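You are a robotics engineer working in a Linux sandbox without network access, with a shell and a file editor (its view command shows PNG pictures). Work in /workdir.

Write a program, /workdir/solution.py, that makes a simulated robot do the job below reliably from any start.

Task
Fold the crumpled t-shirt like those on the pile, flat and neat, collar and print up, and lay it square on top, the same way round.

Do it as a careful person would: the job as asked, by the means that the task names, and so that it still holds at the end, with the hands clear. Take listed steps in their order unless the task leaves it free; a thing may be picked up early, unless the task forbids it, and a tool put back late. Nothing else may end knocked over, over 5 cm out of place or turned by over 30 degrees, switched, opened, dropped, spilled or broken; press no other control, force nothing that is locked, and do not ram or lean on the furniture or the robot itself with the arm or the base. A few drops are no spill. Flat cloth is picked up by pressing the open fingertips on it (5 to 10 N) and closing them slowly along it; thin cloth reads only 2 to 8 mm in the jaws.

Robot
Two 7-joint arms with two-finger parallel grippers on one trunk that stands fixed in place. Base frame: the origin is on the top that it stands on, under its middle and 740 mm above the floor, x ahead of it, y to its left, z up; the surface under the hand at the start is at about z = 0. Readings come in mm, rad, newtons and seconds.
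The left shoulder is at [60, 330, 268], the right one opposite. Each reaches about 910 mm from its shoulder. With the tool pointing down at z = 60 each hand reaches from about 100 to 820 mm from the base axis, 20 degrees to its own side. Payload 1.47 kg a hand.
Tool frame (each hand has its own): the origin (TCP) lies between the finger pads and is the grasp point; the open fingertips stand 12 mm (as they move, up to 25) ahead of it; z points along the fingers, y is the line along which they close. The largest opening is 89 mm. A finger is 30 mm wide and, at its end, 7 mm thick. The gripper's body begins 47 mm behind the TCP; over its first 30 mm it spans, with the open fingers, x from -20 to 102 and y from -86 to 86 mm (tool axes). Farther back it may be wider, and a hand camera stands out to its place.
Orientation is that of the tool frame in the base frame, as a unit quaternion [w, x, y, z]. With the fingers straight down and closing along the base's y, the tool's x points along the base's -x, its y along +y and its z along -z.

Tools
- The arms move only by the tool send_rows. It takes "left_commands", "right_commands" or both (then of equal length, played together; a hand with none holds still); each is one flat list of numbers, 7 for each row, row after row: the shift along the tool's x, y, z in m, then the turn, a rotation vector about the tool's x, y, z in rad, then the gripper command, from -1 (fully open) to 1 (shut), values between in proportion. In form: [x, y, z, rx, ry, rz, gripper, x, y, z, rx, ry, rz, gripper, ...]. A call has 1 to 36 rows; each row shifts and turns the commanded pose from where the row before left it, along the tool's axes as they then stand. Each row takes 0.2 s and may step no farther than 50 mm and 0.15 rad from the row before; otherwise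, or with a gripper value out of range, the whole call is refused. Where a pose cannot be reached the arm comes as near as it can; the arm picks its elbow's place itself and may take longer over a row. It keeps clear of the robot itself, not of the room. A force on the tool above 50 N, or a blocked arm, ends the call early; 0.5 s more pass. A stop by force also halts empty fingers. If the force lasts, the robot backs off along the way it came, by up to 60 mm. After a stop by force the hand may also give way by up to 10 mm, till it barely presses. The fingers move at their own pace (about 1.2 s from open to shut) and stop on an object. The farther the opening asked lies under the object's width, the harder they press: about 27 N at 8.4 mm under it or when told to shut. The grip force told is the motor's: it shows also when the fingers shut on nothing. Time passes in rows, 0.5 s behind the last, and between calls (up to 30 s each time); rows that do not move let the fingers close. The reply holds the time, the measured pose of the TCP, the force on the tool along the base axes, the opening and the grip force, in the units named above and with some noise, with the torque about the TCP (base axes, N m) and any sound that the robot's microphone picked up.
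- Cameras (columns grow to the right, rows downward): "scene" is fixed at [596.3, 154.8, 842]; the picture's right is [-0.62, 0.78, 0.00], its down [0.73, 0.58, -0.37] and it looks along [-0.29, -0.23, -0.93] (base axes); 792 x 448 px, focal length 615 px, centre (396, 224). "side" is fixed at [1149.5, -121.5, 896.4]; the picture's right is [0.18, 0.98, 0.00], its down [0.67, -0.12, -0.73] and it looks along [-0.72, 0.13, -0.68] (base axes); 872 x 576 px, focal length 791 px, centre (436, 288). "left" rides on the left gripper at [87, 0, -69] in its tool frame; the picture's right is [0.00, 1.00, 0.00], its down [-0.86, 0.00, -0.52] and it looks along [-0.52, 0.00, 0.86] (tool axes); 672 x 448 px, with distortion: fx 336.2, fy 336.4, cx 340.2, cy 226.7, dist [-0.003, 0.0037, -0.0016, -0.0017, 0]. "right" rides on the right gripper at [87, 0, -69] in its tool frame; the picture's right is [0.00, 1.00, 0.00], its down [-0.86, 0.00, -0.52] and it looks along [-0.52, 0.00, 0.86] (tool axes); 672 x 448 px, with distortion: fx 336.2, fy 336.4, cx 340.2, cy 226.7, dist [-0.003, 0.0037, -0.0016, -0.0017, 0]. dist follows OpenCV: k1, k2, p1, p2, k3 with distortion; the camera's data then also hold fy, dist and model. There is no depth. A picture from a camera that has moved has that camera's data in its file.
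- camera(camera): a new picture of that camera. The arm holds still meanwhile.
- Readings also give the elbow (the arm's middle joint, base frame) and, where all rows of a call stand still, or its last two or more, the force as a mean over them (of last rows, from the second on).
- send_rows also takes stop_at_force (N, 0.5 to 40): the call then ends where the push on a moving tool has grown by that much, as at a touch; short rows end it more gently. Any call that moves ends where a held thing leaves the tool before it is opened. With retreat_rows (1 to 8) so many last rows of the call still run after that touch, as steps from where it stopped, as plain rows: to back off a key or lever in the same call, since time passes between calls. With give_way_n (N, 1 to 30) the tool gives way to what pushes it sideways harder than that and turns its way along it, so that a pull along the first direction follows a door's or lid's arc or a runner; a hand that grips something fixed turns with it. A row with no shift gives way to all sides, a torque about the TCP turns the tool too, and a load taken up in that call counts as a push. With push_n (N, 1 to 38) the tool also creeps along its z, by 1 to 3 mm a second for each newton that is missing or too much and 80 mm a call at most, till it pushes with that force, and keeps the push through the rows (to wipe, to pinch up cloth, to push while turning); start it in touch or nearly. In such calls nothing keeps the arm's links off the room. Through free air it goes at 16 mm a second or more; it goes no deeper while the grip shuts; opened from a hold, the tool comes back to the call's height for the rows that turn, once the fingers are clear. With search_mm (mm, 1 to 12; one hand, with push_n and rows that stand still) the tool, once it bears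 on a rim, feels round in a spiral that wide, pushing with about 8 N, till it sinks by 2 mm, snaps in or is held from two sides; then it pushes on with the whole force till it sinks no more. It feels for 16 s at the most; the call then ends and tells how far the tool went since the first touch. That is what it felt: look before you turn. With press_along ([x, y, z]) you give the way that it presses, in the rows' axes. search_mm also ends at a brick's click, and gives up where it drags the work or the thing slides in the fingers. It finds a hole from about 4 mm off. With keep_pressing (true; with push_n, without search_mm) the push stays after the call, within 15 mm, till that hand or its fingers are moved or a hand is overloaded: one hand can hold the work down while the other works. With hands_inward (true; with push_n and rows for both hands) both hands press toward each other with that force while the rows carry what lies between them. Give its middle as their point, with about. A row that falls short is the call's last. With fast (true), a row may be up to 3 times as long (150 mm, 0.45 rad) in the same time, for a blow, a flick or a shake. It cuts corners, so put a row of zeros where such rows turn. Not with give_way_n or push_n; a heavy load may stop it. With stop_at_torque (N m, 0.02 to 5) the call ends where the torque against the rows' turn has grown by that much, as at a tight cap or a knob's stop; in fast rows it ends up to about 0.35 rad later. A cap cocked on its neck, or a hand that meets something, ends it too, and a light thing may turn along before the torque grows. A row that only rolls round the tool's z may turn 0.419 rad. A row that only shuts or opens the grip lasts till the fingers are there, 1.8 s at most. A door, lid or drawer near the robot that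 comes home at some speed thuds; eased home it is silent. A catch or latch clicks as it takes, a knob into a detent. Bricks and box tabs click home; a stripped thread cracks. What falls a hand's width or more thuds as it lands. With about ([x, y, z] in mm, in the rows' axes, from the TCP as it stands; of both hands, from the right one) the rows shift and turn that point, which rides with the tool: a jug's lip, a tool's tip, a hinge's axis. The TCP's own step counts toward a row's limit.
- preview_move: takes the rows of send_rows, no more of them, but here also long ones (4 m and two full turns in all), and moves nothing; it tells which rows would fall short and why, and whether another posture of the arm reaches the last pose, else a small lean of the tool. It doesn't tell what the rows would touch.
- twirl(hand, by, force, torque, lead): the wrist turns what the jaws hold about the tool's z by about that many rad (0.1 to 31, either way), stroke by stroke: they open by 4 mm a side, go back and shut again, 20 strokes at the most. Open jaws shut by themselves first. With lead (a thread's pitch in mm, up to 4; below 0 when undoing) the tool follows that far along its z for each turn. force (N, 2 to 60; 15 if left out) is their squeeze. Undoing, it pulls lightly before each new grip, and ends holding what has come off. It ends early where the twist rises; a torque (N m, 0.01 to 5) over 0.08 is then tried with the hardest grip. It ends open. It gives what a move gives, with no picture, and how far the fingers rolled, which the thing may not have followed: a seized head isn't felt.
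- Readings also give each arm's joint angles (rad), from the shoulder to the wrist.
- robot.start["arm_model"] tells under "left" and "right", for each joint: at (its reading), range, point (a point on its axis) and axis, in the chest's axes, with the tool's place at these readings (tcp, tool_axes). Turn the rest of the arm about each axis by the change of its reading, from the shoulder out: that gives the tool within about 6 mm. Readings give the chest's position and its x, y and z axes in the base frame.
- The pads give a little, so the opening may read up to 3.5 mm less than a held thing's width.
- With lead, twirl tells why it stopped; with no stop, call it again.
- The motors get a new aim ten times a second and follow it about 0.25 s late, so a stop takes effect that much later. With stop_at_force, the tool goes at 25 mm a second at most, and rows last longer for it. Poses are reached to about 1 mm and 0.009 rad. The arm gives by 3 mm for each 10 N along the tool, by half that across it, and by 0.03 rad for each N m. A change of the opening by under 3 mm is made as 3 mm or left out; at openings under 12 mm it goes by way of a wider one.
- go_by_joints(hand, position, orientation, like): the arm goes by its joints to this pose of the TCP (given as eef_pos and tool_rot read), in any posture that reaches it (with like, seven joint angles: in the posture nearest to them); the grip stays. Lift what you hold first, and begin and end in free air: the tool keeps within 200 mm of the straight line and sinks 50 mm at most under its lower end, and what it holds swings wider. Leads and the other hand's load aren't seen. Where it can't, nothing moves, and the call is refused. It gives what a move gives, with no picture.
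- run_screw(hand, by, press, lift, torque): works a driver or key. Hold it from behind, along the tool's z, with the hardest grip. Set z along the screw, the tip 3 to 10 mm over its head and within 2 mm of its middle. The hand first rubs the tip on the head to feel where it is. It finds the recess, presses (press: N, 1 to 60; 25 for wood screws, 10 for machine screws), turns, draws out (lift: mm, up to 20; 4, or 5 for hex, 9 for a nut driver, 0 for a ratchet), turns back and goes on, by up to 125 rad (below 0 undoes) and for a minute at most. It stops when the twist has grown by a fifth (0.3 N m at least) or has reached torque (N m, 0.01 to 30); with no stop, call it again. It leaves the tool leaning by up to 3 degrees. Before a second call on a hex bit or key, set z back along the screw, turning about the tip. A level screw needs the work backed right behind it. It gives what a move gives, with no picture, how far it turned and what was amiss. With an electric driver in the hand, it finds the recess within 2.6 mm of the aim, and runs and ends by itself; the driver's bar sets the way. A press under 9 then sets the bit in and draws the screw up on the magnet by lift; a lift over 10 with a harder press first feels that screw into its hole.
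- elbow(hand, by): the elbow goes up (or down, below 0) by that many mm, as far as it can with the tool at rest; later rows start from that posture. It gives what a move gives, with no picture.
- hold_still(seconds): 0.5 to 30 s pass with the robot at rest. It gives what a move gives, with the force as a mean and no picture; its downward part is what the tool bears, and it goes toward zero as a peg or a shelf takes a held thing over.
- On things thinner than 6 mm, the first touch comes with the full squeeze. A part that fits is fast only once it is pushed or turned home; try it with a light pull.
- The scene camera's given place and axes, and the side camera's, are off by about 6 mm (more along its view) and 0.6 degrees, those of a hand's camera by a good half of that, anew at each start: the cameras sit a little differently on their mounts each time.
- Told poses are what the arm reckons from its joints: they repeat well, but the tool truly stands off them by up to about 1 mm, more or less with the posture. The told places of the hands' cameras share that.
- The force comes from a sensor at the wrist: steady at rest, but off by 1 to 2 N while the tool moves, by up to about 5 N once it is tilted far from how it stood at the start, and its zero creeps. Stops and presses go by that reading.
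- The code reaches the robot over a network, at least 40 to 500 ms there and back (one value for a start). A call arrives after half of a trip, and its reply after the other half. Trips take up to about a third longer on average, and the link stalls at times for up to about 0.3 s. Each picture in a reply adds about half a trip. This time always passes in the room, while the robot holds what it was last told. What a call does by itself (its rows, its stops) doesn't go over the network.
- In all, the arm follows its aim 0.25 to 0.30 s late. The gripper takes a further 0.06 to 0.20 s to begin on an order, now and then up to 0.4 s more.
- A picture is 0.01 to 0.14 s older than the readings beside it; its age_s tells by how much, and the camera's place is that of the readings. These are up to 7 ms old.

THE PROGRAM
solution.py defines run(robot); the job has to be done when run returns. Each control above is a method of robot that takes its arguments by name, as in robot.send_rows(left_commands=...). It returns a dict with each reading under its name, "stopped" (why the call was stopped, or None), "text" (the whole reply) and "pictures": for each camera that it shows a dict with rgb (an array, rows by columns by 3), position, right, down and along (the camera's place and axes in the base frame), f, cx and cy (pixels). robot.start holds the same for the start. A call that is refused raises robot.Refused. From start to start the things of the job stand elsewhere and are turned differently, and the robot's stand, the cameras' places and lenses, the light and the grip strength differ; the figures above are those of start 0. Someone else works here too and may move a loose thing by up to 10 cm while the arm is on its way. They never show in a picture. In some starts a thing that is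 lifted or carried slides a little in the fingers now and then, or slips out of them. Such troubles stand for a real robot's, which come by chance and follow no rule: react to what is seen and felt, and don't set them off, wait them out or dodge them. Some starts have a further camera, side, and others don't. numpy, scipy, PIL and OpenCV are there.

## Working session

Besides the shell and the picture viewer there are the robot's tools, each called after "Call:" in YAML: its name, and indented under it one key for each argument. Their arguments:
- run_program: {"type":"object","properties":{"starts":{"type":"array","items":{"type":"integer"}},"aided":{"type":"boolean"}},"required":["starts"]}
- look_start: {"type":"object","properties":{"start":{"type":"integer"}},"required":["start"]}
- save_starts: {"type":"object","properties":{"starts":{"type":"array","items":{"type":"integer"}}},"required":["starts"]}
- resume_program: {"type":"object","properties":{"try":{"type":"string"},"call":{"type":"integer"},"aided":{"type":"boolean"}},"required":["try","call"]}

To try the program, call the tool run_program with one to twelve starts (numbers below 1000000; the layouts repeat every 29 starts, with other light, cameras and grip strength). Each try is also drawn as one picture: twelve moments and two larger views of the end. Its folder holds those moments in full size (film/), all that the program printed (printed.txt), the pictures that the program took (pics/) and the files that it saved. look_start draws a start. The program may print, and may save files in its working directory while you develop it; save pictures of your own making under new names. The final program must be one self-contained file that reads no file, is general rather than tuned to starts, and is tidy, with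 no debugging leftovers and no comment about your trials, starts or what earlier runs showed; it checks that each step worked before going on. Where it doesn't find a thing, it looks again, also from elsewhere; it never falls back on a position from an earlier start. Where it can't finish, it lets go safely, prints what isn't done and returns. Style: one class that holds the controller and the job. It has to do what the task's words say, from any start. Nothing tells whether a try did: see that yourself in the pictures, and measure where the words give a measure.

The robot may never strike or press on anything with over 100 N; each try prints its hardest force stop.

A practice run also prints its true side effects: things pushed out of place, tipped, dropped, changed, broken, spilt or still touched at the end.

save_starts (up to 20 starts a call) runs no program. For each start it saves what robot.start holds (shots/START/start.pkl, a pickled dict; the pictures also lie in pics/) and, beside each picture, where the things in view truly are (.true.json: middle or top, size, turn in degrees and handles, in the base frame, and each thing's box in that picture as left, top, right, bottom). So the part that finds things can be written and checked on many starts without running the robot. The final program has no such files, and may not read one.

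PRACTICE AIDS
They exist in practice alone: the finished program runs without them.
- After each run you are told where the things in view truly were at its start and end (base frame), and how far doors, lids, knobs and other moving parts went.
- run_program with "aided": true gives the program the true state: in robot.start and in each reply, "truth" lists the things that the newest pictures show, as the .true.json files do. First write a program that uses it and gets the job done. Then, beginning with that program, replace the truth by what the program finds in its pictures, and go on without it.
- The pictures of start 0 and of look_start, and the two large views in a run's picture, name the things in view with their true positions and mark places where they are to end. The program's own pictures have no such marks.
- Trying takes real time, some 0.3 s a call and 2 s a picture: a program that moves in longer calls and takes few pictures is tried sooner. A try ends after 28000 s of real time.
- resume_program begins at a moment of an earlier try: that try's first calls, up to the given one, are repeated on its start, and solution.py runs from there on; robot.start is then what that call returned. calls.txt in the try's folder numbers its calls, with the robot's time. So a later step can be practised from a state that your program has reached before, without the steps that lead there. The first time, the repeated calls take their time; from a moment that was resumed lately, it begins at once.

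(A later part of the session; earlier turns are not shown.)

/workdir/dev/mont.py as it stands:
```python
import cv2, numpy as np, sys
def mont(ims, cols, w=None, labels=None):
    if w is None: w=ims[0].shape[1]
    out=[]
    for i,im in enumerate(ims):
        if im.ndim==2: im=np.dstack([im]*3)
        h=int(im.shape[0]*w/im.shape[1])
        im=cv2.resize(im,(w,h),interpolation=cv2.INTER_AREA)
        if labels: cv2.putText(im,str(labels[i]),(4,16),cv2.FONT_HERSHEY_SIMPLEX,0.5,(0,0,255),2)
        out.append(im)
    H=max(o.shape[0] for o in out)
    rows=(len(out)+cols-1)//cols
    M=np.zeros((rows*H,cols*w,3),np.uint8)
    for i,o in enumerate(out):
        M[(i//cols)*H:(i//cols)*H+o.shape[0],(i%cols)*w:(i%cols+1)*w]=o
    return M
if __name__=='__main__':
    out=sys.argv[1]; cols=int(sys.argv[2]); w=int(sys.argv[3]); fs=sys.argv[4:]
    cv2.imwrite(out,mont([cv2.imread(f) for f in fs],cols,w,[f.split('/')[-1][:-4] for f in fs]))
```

Call:
run_program:
  starts: [112,113,114,115,116,117,118,119,120,121,122,123]
  aided: false

```text
start 112: the program ran to its end; ended at 308 s after 129 calls; force stops 0; side effects: none; picture: runs/026_start112/film.png
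truly, at the start (base frame, mm): blue work t-shirt middle [546.0, -119.0, 37.0], its own corners (two of the hem, then the upper outer ends) [[650.0, -96.0, 2.0], [546.0, -153.0, 2.0], [617.0, -247.0, 1.0], [603.0, -71.0, 1.0]], the middle of its top edge [423.0, -201.0, 2.0], 14% lying open; folded blue t-shirt middle [497.0, 311.0, 29.0], turned 83.0 degrees; folded blue t-shirt middle [493.0, 323.0, 9.0], turned 81.0 degrees
truly, at the end (base frame, mm): blue work t-shirt middle [504.0, 298.0, 51.0], its own corners (two of the hem, then the upper outer ends) [[354.0, 280.0, 41.0], [381.0, 335.0, 41.0], [449.0, 254.0, 40.0], [463.0, 366.0, 49.0]], the middle of its top edge [317.0, 306.0, 41.0], 28% lying open
The print lies 8 mm along and 6 mm across from the pile's, turned by 1 degrees; the cloth reaches 1 mm past the pile's edges.

start 113: the program ran to its end; ended at 271 s after 117 calls; force stops 0; side effects: none; picture: runs/026_start113/film.png
truly, at the start (base frame, mm): blue work t-shirt middle [550.0, -46.0, 37.0], its own corners (two of the hem, then the upper outer ends) [[650.0, -9.0, 2.0], [554.0, -79.0, 2.0], [637.0, -164.0, 1.0], [600.0, 9.0, 1.0]], the middle of its top edge [438.0, -144.0, 2.0], 14% lying open; folded blue t-shirt middle [406.0, 343.0, 29.0], turned 84.0 degrees; folded blue t-shirt middle [402.0, 357.0, 9.0], turned 82.0 degrees
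truly, at the end (base frame, mm): blue work t-shirt middle [427.0, 338.0, 50.0], its own corners (two of the hem, then the upper outer ends) [[267.0, 310.0, 41.0], [286.0, 386.0, 41.0], [388.0, 286.0, 40.0], [387.0, 387.0, 57.0]], the middle of its top edge [243.0, 350.0, 41.0], 28% lying open
The print lies -2 mm along and 7 mm across from the pile's, turned by -0 degrees; the cloth reaches -1 mm past the pile's edges.

start 114: the program ran to its end; ended at 527 s after 211 calls; force stops 0; side effects: none; picture: runs/026_start114/film.png
truly, at the start (base frame, mm): blue work t-shirt middle [550.0, 91.0, 37.0], its own corners (two of the hem, then the upper outer ends) [[626.0, 16.0, 2.0], [522.0, 72.0, 2.0], [481.0, -38.0, 1.0], [621.0, 69.0, 1.0]], the middle of its top edge [413.0, 149.0, 2.0], 14% lying open
truly, at the end (base frame, mm): blue work t-shirt middle [363.0, 165.0, 27.0], its own corners (two of the hem, then the upper outer ends) [[388.0, 113.0, 14.0], [454.0, 280.0, 2.0], [392.0, 32.0, 78.0], [190.0, 258.0, 2.0]], the middle of its top edge [442.0, 138.0, 26.0], 20% lying open
The print lies -45 mm along and -24 mm across from the pile's, turned by -6 degrees; the cloth reaches 41 mm past the pile's edges.
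Trying again: the shirt doesn't lie square on the pile
The print lies -45 mm along and -23 mm across from the pile's, turned by -6 degrees; the cloth reaches 42 mm past the pile's edges.
Starting over: the shirt doesn't lie square on the pile
The shirt isn't folded neatly onto the pile: the hem doesn't come to hang straight

start 115: the program ran to its end; ended at 265 s after 101 calls; force stops 0; side effects: none; picture: runs/026_start115/film.png
truly, at the start (base frame, mm): blue work t-shirt middle [439.0, -20.0, 37.0], its own corners (two of the hem, then the upper outer ends) [[513.0, -97.0, 2.0], [410.0, -38.0, 2.0], [367.0, -148.0, 1.0], [509.0, -44.0, 1.0]], the middle of its top edge [304.0, 42.0, 2.0], 14% lying open; folded blue t-shirt middle [632.0, 166.0, 29.0], turned 37.0 degrees; folded blue t-shirt middle [638.0, 176.0, 9.0], turned 34.0 degrees
truly, at the end (base frame, mm): blue work t-shirt middle [642.0, 154.0, 51.0], its own corners (two of the hem, then the upper outer ends) [[534.0, 247.0, 41.0], [587.0, 267.0, 41.0], [583.0, 168.0, 40.0], [648.0, 203.0, 51.0]], the middle of its top edge [526.0, 303.0, 41.0], 29% lying open
The print lies 8 mm along and -0 mm across from the pile's, turned by -0 degrees; the cloth reaches 5 mm past the pile's edges.

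start 116: the program ran to its end; ended at 275 s after 118 calls; force stops 0; side effects: none; picture: runs/026_start116/film.png
truly, at the start (base frame, mm): blue work t-shirt middle [550.0, 38.0, 37.0], its own corners (two of the hem, then the upper outer ends) [[642.0, 92.0, 2.0], [561.0, 6.0, 2.0], [657.0, -63.0, 1.0], [590.0, 100.0, 1.0]], the middle of its top edge [458.0, -79.0, 2.0], 14% lying open; folded blue t-shirt middle [494.0, 420.0, 29.0], turned 92.0 degrees; folded blue t-shirt middle [488.0, 427.0, 9.0], turned 89.0 degrees
truly, at the end (base frame, mm): blue work t-shirt middle [505.0, 415.0, 50.0], its own corners (two of the hem, then the upper outer ends) [[360.0, 369.0, 41.0], [365.0, 446.0, 41.0], [467.0, 376.0, 40.0], [451.0, 472.0, 56.0]], the middle of its top edge [320.0, 388.0, 41.0], 29% lying open
The print lies 5 mm along and 22 mm across from the pile's, turned by 2 degrees; the cloth reaches -1 mm past the pile's edges.

start 117: the program ran to its end; ended at 379 s after 145 calls; force stops 0; side effects: none; picture: runs/026_start117/film.png
truly, at the start (base frame, mm): blue work t-shirt middle [224.0, 40.0, 37.0], its own corners (two of the hem, then the upper outer ends) [[330.0, 25.0, 2.0], [212.0, 8.0, 2.0], [245.0, -105.0, 1.0], [294.0, 64.0, 1.0]], the middle of its top edge [79.0, 6.0, 2.0], 14% lying open; folded blue t-shirt middle [478.0, 400.0, 29.0], turned 37.0 degrees; folded blue t-shirt middle [483.0, 410.0, 9.0], turned 35.0 degrees
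truly, at the end (base frame, mm): blue work t-shirt middle [502.0, 378.0, 51.0], its own corners (two of the hem, then the upper outer ends) [[366.0, 448.0, 41.0], [439.0, 492.0, 47.0], [448.0, 408.0, 40.0], [510.0, 443.0, 59.0]], the middle of its top edge [382.0, 524.0, 41.0], 30% lying open
The print lies 6 mm along and 1 mm across from the pile's, turned by 3 degrees; the cloth reaches 7 mm past the pile's edges.

start 118: the program ran to its end; ended at 323 s after 134 calls; force stops 0; side effects: none; picture: runs/026_start118/film.png
truly, at the start (base frame, mm): blue work t-shirt middle [558.0, -30.0, 37.0], its own corners (two of the hem, then the upper outer ends) [[636.0, -102.0, 2.0], [530.0, -49.0, 2.0], [493.0, -161.0, 1.0], [629.0, -49.0, 1.0]], the middle of its top edge [419.0, 24.0, 2.0], 14% lying open
truly, at the end (base frame, mm): blue work t-shirt middle [725.0, 343.0, 51.0], its own corners (two of the hem, then the upper outer ends) [[582.0, 402.0, 41.0], [612.0, 479.0, 41.0], [677.0, 331.0, 41.0], [705.0, 399.0, 54.0]], the middle of its top edge [582.0, 437.0, 46.0], 28% lying open
The print lies 3 mm along and -1 mm across from the pile's, turned by 0 degrees; the cloth reaches 3 mm past the pile's edges.

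start 119: the program ran to its end; ended at 294 s after 118 calls; force stops 0; side effects: none; picture: runs/026_start119/film.png
truly, at the start (base frame, mm): blue work t-shirt middle [491.0, 13.0, 37.0], its own corners (two of the hem, then the upper outer ends) [[580.0, -46.0, 2.0], [467.0, -10.0, 2.0], [449.0, -127.0, 1.0], [565.0, 5.0, 1.0]], the middle of its top edge [346.0, 45.0, 2.0], 14% lying open; folded blue t-shirt middle [697.0, 347.0, 29.0], turned 30.0 degrees; folded blue t-shirt middle [699.0, 350.0, 9.0], turned 28.0 degrees
truly, at the end (base frame, mm): blue work t-shirt middle [705.0, 338.0, 51.0], its own corners (two of the hem, then the upper outer ends) [[601.0, 442.0, 41.0], [684.0, 464.0, 41.0], [653.0, 367.0, 40.0], [686.0, 382.0, 63.0]], the middle of its top edge [606.0, 493.0, 41.0], 29% lying open
The print lies 14 mm along and 6 mm across from the pile's, turned by 1 degrees; the cloth reaches 5 mm past the pile's edges.

start 120: the program ran to its end; ended at 284 s after 121 calls; force stops 0; side effects: none; picture: runs/026_start120/film.png
truly, at the start (base frame, mm): blue work t-shirt middle [417.0, -45.0, 37.0], its own corners (two of the hem, then the upper outer ends) [[511.0, -95.0, 2.0], [395.0, -70.0, 2.0], [387.0, -188.0, 1.0], [491.0, -46.0, 1.0]], the middle of its top edge [270.0, -27.0, 2.0], 14% lying open; folded blue t-shirt middle [604.0, 355.0, 29.0], turned 52.0 degrees
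truly, at the end (base frame, mm): blue work t-shirt middle [619.0, 352.0, 51.0], its own corners (two of the hem, then the upper outer ends) [[471.0, 398.0, 41.0], [522.0, 458.0, 41.0], [548.0, 344.0, 40.0], [616.0, 412.0, 53.0]], the middle of its top edge [471.0, 451.0, 41.0], 29% lying open
The print lies -1 mm along and -2 mm across from the pile's, turned by 1 degrees; the cloth reaches 5 mm past the pile's edges.

start 121: the program ran to its end; ended at 288 s after 119 calls; force stops 0; side effects: none; picture: runs/026_start121/film.png
truly, at the start (base frame, mm): blue work t-shirt middle [479.0, -3.0, 37.0], its own corners (two of the hem, then the upper outer ends) [[580.0, -39.0, 2.0], [462.0, -31.0, 2.0], [471.0, -149.0, 1.0], [553.0, 7.0, 1.0]], the middle of its top edge [331.0, -6.0, 2.0], 15% lying open; folded blue t-shirt middle [603.0, 247.0, 29.0], turned 42.0 degrees; folded blue t-shirt middle [608.0, 259.0, 9.0], turned 39.0 degrees
truly, at the end (base frame, mm): blue work t-shirt middle [613.0, 237.0, 50.0], its own corners (two of the hem, then the upper outer ends) [[497.0, 335.0, 41.0], [554.0, 380.0, 41.0], [549.0, 232.0, 40.0], [595.0, 298.0, 57.0]], the middle of its top edge [491.0, 370.0, 41.0], 29% lying open
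The print lies 8 mm along and -1 mm across from the pile's, turned by -2 degrees; the cloth reaches 3 mm past the pile's edges.

start 122: the program ran to its end; ended at 300 s after 124 calls; force stops 0; side effects: none; picture: runs/026_start122/film.png
truly, at the start (base frame, mm): blue work t-shirt middle [401.0, 161.0, 37.0], its own corners (two of the hem, then the upper outer ends) [[498.0, 116.0, 2.0], [381.0, 134.0, 2.0], [380.0, 16.0, 1.0], [475.0, 164.0, 1.0]], the middle of its top edge [253.0, 169.0, 2.0], 14% lying open; folded blue t-shirt middle [621.0, 316.0, 29.0], turned 41.0 degrees; folded blue t-shirt middle [627.0, 328.0, 9.0], turned 39.0 degrees
truly, at the end (base frame, mm): blue work t-shirt middle [635.0, 304.0, 51.0], its own corners (two of the hem, then the upper outer ends) [[526.0, 394.0, 41.0], [572.0, 425.0, 41.0], [577.0, 306.0, 40.0], [641.0, 391.0, 56.0]], the middle of its top edge [504.0, 434.0, 41.0], 29% lying open
The print lies 4 mm along and 10 mm across from the pile's, turned by -1 degrees; the cloth reaches 4 mm past the pile's edges.

start 123: the program ran to its end; ended at 332 s after 130 calls; force stops 0; side effects: none; picture: runs/026_start123/film.png
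truly, at the start (base frame, mm): blue work t-shirt middle [309.0, 87.0, 37.0], its own corners (two of the hem, then the upper outer ends) [[385.0, 13.0, 2.0], [281.0, 69.0, 2.0], [240.0, -42.0, 1.0], [380.0, 66.0, 1.0]], the middle of its top edge [172.0, 145.0, 2.0], 14% lying open; folded blue t-shirt middle [573.0, 356.0, 29.0], turned 49.0 degrees; folded blue t-shirt middle [573.0, 362.0, 9.0], turned 46.0 degrees
truly, at the end (base frame, mm): blue work t-shirt middle [588.0, 338.0, 52.0], its own corners (two of the hem, then the upper outer ends) [[462.0, 384.0, 41.0], [505.0, 424.0, 41.0], [539.0, 378.0, 40.0], [592.0, 408.0, 61.0]], the middle of its top edge [431.0, 449.0, 41.0], 30% lying open
The print lies 10 mm along and 21 mm across from the pile's, turned by 3 degrees; the cloth reaches 8 mm past the pile's edges.
```

```bash
cd /workdir; cmp solution.py w/main_v11.py && echo same; python3 /tmp/fin.py 026 112 113 114 115 116 117 118 119 120 121 122 123; for s in 112 113 114 115 116 117 118 119 120 121 122 123; do echo "== $s"; tail -n 4 runs/026_start$s/printed.txt; done
```

```text
same
112 runs/026_start112/pics/142_left.png (8+6j) 1.2 cam (-41-46j) 558
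113 runs/026_start113/pics/129_left.png (-3+6j) -0.0 cam (-42-42j) 559
== 112
The print lies 8 mm along and 6 mm across from the pile's, turned by 1 degrees; the cloth reaches 1 mm past the pile's edges.
== 113
The print lies -2 mm along and 7 mm across from the pile's, turned by -0 degrees; the cloth reaches -1 mm past the pile's edges.
== 114
Trying again: the shirt doesn't lie square on the pile
The print lies -45 mm along and -23 mm across from the pile's, turned by -6 degrees; the cloth reaches 42 mm past the pile's edges.
Starting over: the shirt doesn't lie square on the pile
The shirt isn't folded neatly onto the pile: the hem doesn't come to hang straight
== 115
The print lies 8 mm along and -0 mm across from the pile's, turned by -0 degrees; the cloth reaches 5 mm past the pile's edges.
== 116
The print lies 5 mm along and 22 mm across from the pile's, turned by 2 degrees; the cloth reaches -1 mm past the pile's edges.
== 117
The print lies 6 mm along and 1 mm across from the pile's, turned by 3 degrees; the cloth reaches 7 mm past the pile's edges.
== 118
The print lies 3 mm along and -1 mm across from the pile's, turned by 0 degrees; the cloth reaches 3 mm past the pile's edges.
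== 119
The print lies 14 mm along and 6 mm across from the pile's, turned by 1 degrees; the cloth reaches 5 mm past the pile's edges.
== 120
The print lies -1 mm along and -2 mm across from the pile's, turned by 1 degrees; the cloth reaches 5 mm past the pile's edges.
== 121
The print lies 8 mm along and -1 mm across from the pile's, turned by -2 degrees; the cloth reaches 3 mm past the pile's edges.
== 122
The print lies 4 mm along and 10 mm across from the pile's, turned by -1 degrees; the cloth reaches 4 mm past the pile's edges.
== 123
The print lies 10 mm along and 21 mm across from the pile's, turned by 3 degrees; the cloth reaches 8 mm past the pile's edges.Traceback (most recent call last):
  File "/tmp/fin.py", line 22, in <module>
    top=x.prints(pile[0],130,Z)[0]
                 ~~~~^^^
TypeError: 'NoneType' object is not subscriptable
```

View /tmp/a.png

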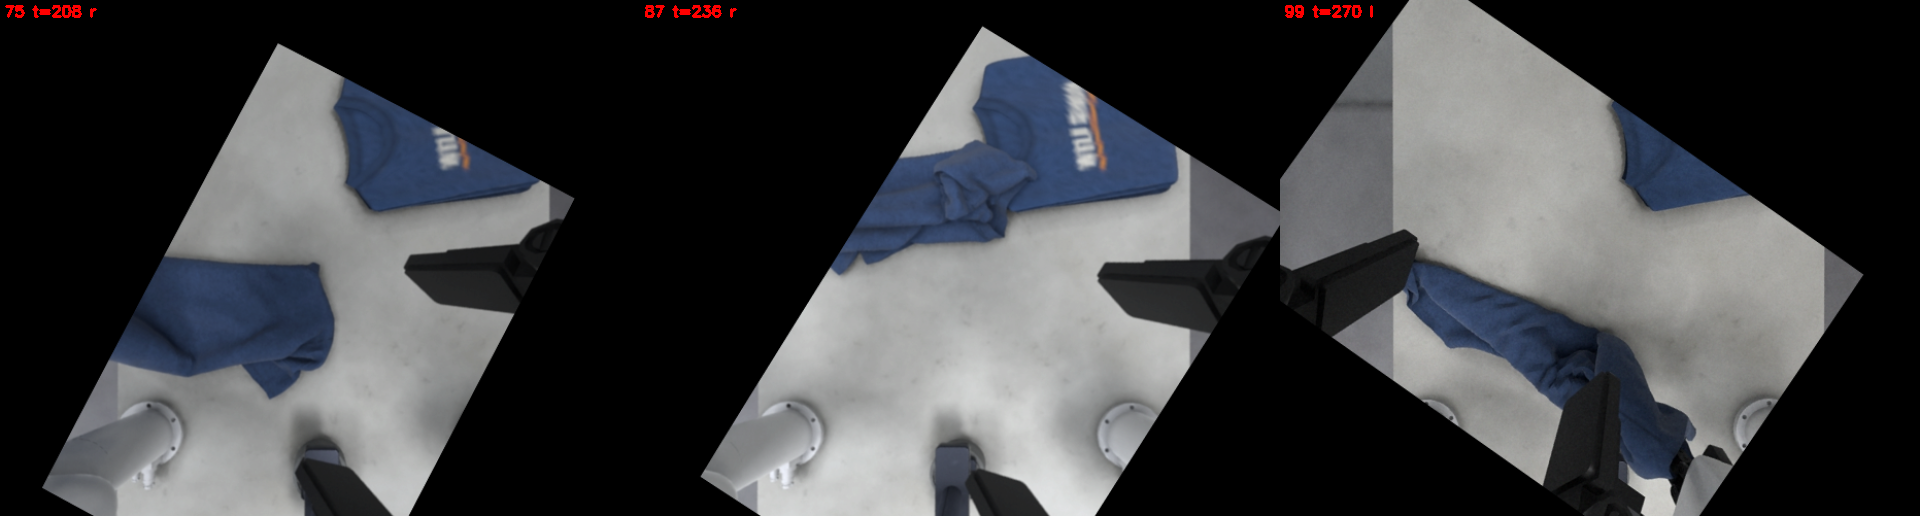

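```bash
cd /workdir; cat /tmp/fin.py; python3 /tmp/fin.py 026 112 113 115 116 117 118 119 120 121 122 123; cat runs/026_start114/printed.txt; ls runs/026_start114 runs/026_start114/film
```

```text
import sys; sys.path.insert(0,'/workdir/dev')
from replay import *
from mont import mont
b=sys.argv[1]; ims=[];labs=[]
for s in sys.argv[2:]:
    d=f'runs/{b}_start{s}'
    pics=sorted(glob.glob(d+'/pics/*_left.png')+glob.glob(d+'/pics/*_right.png'))[2:]
    calls=[l.split() for l in open(d+'/calls.txt') if l[0].isdigit()]
    cams=[(int(c[0]),float(c[1])) for c in calls if c[-1]=='camera']
    assert len(cams)==len(pics)
    # the last two-hand look is the tuck's; the picture after it is the inspection
    k=max(i for i,p in enumerate(pics) if p.endswith('right.png') and i and cams[i][0]==cams[i-1][0]+1)
    if k+1>=len(pics): print(s,'no inspection'); continue
    x=folder(); load(x,pics[:2]); near=None
    # pile before stacking
    load(x,pics[k-1:k+1]); ok=x.find_pile(550+250j,500)
    if not ok:
        load(x,[pics[k-2]]); ok=x.find_pile(550+250j,500)
    pile=x.pile
    load(x,[pics[k+1]]); v=x.views[0]
    Z=66
    top=x.prints(pile[0],130,Z)[0]
    G=PILE_MIDDLE+patch(-230,230,-200,200,1.0)[::-1,::-1]
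    u,w,_=x.project(v,solid(world(pile,G),Z))
    im=cv2.remap(np.ascontiguousarray(v['rgb'][...,::-1]),u.astype(np.float32),w.astype(np.float32),cv2.INTER_CUBIC)
    im=np.clip(255*(im/255.)**0.8*1.1,0,255).astype(np.uint8)
    px=lambda p:(int(round(200-p.imag)),int(round(230-(p.real-PILE_MIDDLE))))
    im=cv2.resize(im,None,fx=1.25,fy=1.25); P=lambda p:tuple(int(1.25*c) for c in px(p))
    for m,c in((0,(0,255,0)),(25,(0,0,255))):
        cv2.rectangle(im,P(41+186+m+(143+m)*1j),P(41-186-m-(143+m)*1j),c,1)
    cv2.drawMarker(im,P(local(pile,flat(v['position']))),(0,255,255))
    ims.append(im); labs.append(s)
    print(s,pics[k+1],np.round(local(pile,top[0])),round(azimuth(top[1]/pile[1]),1),'cam',np.round(local(pile,flat(v['position']))),round(v['position'][2]))
cv2.imwrite('/tmp/a.png',mont(ims,4,500,labs))
112 runs/026_start112/pics/142_left.png (8+6j) 1.2 cam (-41-46j) 558
113 runs/026_start113/pics/129_left.png (-3+6j) -0.0 cam (-42-42j) 559
115 runs/026_start115/pics/125_left.png (8-1j) -0.0 cam (-31+11j) 559
116 runs/026_start116/pics/130_left.png (4+22j) 2.4 cam (-44-57j) 559
117 runs/026_start117/pics/165_left.png (6+0j) 2.7 cam (-64+10j) 559
118 runs/026_start118/pics/149_left.png (3-0j) 0.1 cam (-33-23j) 558
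119 runs/026_start119/pics/133_left.png (13+5j) 0.9 cam (-60+7j) 560
120 runs/026_start120/pics/135_left.png (-1-2j) 1.3 cam (-45-15j) 559
121 runs/026_start121/pics/133_left.png (8-1j) -2.6 cam (-50-6j) 558
122 runs/026_start122/pics/139_left.png (4+9j) -0.8 cam (-52-4j) 559
123 runs/026_start123/pics/148_left.png (10+21j) 3.5 cam (-51-8j) 559
The print lies -45 mm along and -24 mm across from the pile's, turned by -6 degrees; the cloth reaches 41 mm past the pile's edges.
Trying again: the shirt doesn't lie square on the pile
The print lies -45 mm along and -23 mm across from the pile's, turned by -6 degrees; the cloth reaches 42 mm past the pile's edges.
Starting over: the shirt doesn't lie square on the pile
The shirt isn't folded neatly onto the pile: the hem doesn't come to hang straight
runs/026_start114:
calls.txt
film
film.png
pics
printed.txt
solution.py

runs/026_start114/film:
00_0s.png
01_28s.png
02_57s.png
03_78s.png
04_106s.png
05_139s.png
06_184s.png
07_234s.png
08_294s.png
09_357s.png
10_445s.png
11_527s.png
```

View /tmp/a.png

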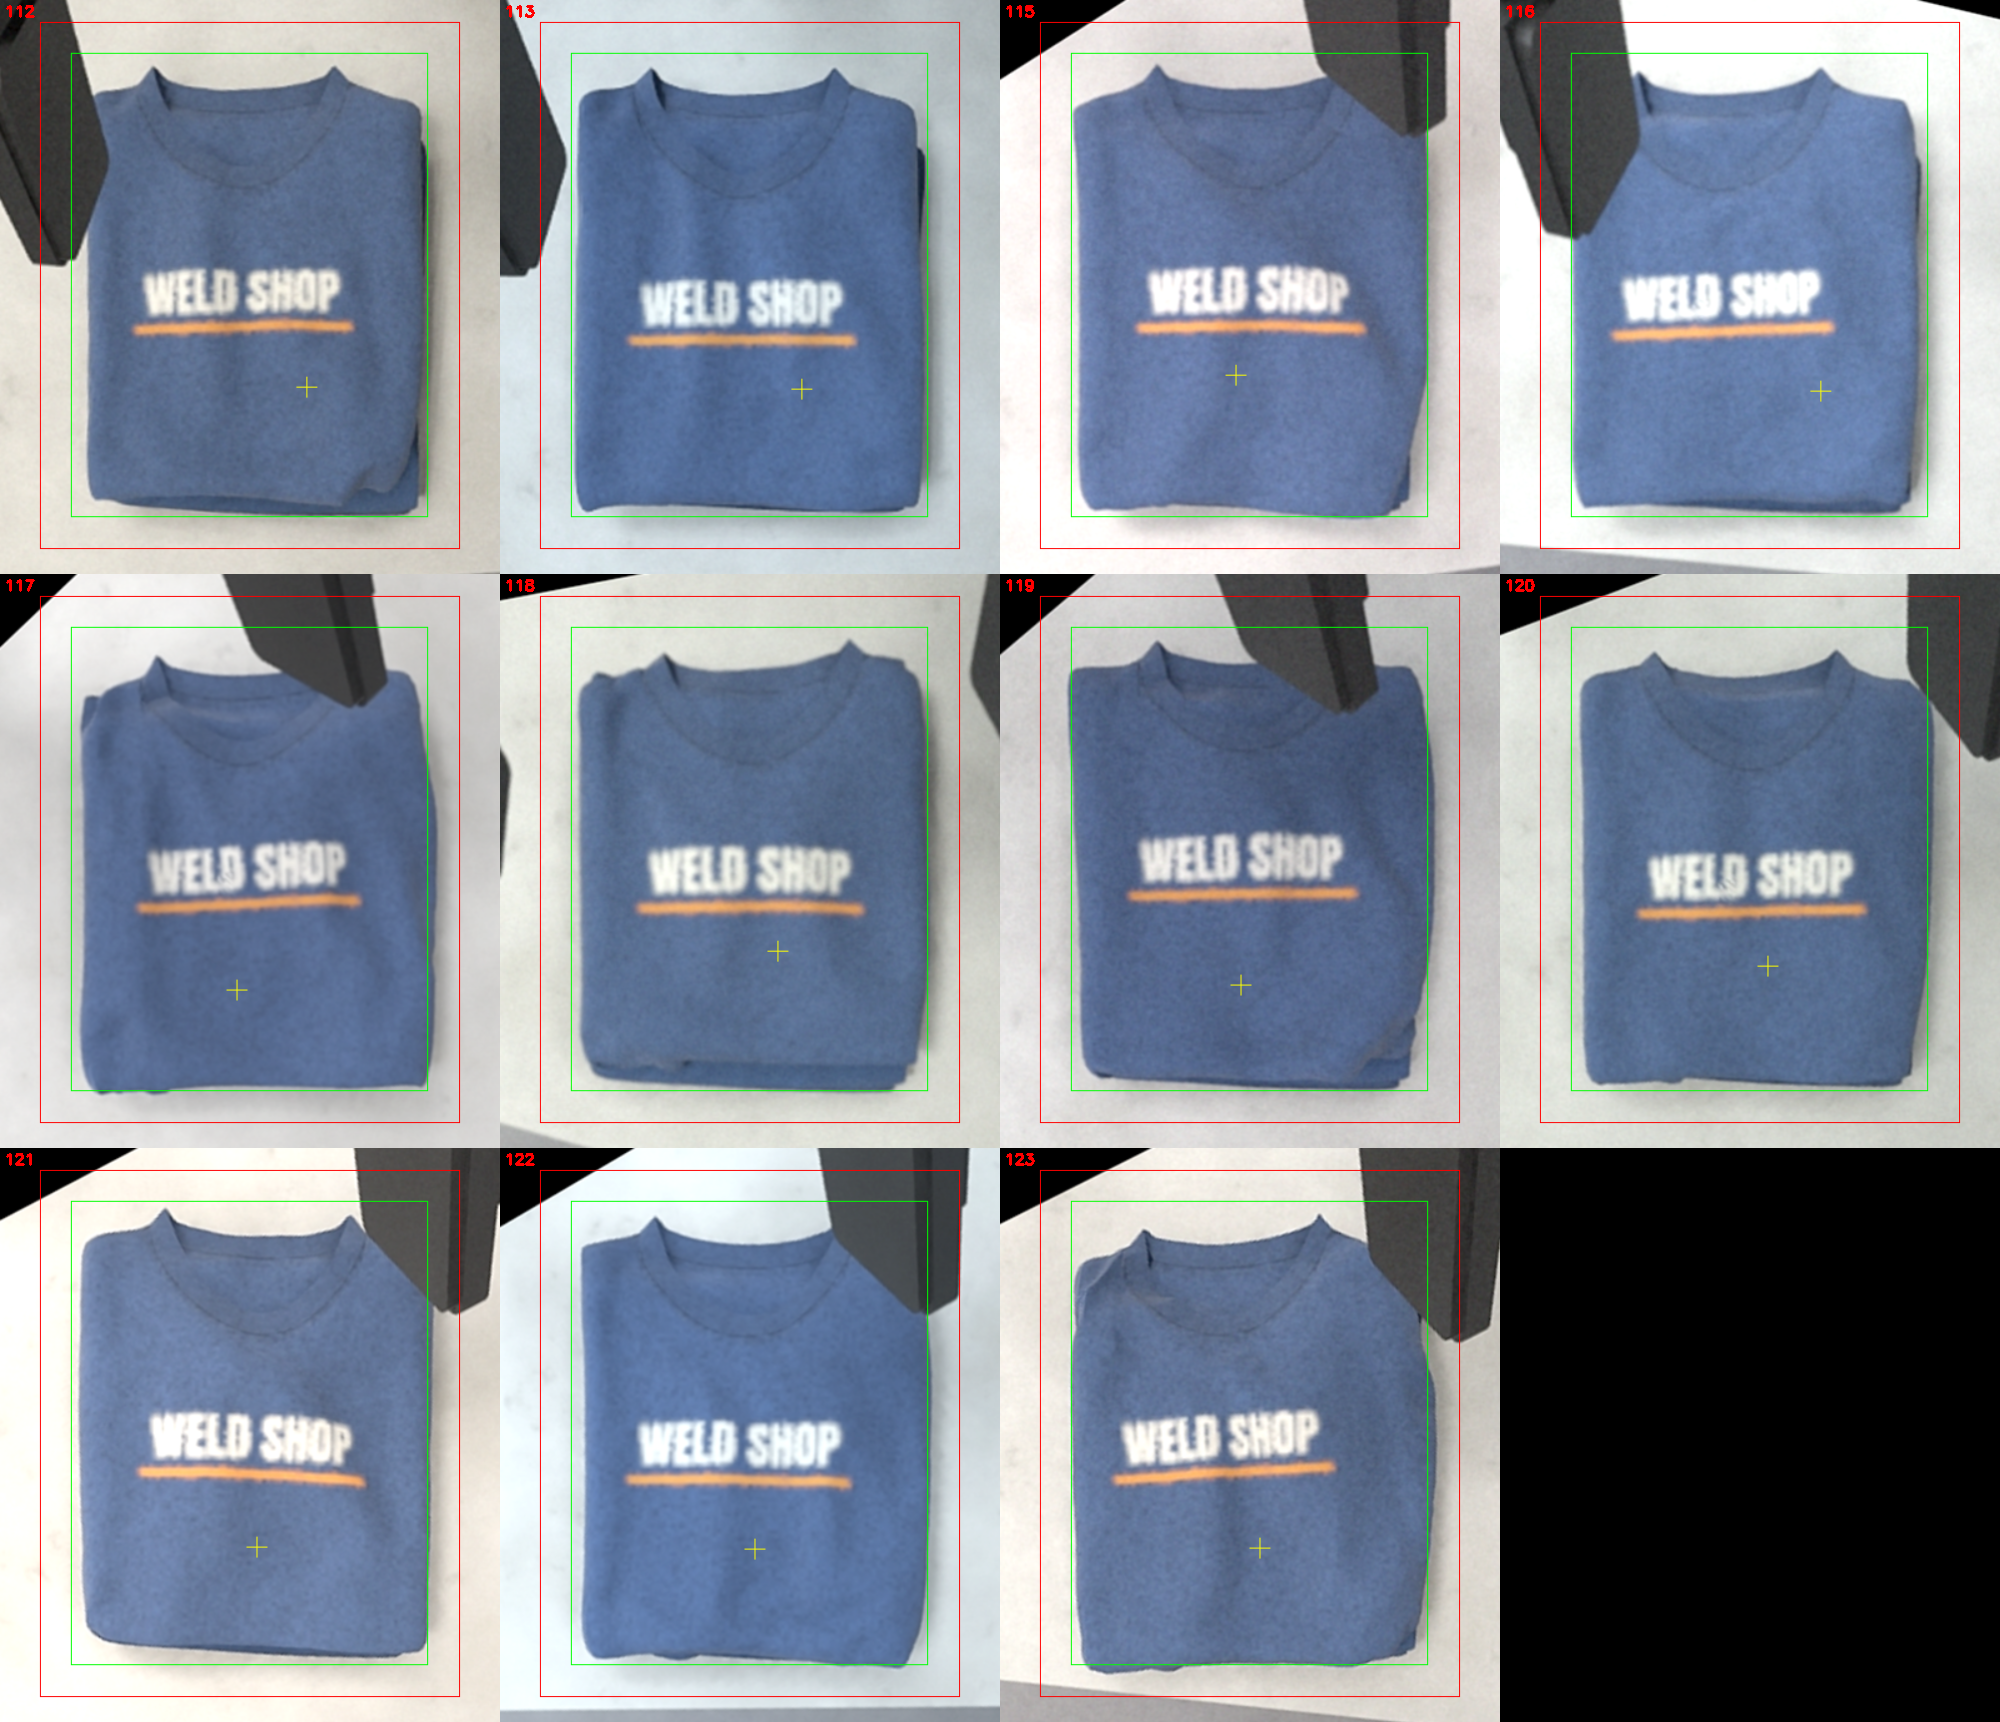

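```bash
cd /workdir; cat > /tmp/ends.py <<'E'
import sys,glob,cv2
sys.path.insert(0,'/workdir/dev')
from mont import mont
ims=[];labs=[]
for s in range(112,124):
    f=sorted(glob.glob(f'runs/026_start{s}/film/*.png'))[-1]
    ims.append(cv2.imread(f)); labs.append(str(s)); print(f,ims[-1].shape)
cv2.imwrite('/tmp/c.png',mont(ims,3,660,labs))
E
python3 /tmp/ends.py; python3 /tmp/seq.py 026_start114 6 330 0 700 /tmp/b.png; grep -n "def trim" -A32 solution.py
```

```text
runs/026_start112/film/11_308s.png (400, 640, 3)
runs/026_start113/film/11_271s.png (400, 640, 3)
runs/026_start114/film/11_527s.png (400, 640, 3)
runs/026_start115/film/11_265s.png (400, 640, 3)
runs/026_start116/film/11_275s.png (400, 640, 3)
runs/026_start117/film/11_379s.png (400, 640, 3)
runs/026_start118/film/11_323s.png (400, 640, 3)
runs/026_start119/film/11_294s.png (400, 640, 3)
runs/026_start120/film/11_284s.png (400, 640, 3)
runs/026_start121/film/11_288s.png (400, 640, 3)
runs/026_start122/film/11_300s.png (400, 640, 3)
runs/026_start123/film/11_332s.png (400, 640, 3)
1187:    def trim(self):
1188-        """Push in a corner that sticks out a little at a side of the pile."""
1189-        corner = local(self.pile, self.check_stack()[1])
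1190-        if 14 < abs(corner.imag) - PILE_WIDTH / 2 < 36:
1191-            out = self.pile[1] * 1j * np.sign(corner.imag)
1192-            place = world(self.pile, np.clip(corner.real, FOLD + 25, SHOULDER - 25)) + out * (PILE_WIDTH / 2 + 21)
1193-            hand, end = self.fingertips(place, PILE_TOP - 8)
1194-            end += stance(0.4 * out * max((flat(end[4:]) / out).real, 0), 0, 0)
1195-            start = end + stance(50 * out, 0, 0)
1196-            self.travel({hand: [start + stance(0j, z, 0) for z in (130, 60, 0)]}, slack=40)
1197-            self.move({hand: [end]}, stop_at_force=8, slack=40)
1198-            self.move({hand: [start + stance(0j, z, 0) for z in (0, 130)]}, step=25, slack=40)
1199-
1200-    def inspect(self):
1201-        """Compare the shirt on the pile with the pile's own top shirt."""
1202-        frame, farthest = self.check_stack()
1203-        offset, turn, beyond = local(self.pile, frame[0]), azimuth(frame[1] / self.pile[1]), -self.on_pile(farthest)
1204-        print(f"The print lies {offset.real:.0f} mm along and {offset.imag:.0f} mm across from the pile's, turned by {turn:.0f} degrees; "
1205-              f"the cloth reaches {beyond:.0f} mm past the pile's edges.")
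1206-        if abs(offset.real) > 30 or abs(offset.imag) > 25 or abs(turn) > 8 or beyond > 27:
1207-            raise RuntimeError("the shirt doesn't lie square on the pile")
1208-
1209-    def attempt(self, *steps):
1210-        """Run each of these steps, whether or not the ones before it work."""
1211-        for step in steps:
1212-            try:
1213-                step()
1214-            except TROUBLE as trouble:
1215-                print("Going on although", trouble)
1216-
1217-    def twice(self, step):
1218-        """Run a step, and once more if it fails before it has lifted the shirt."""
1219-        self.lifted = False
```

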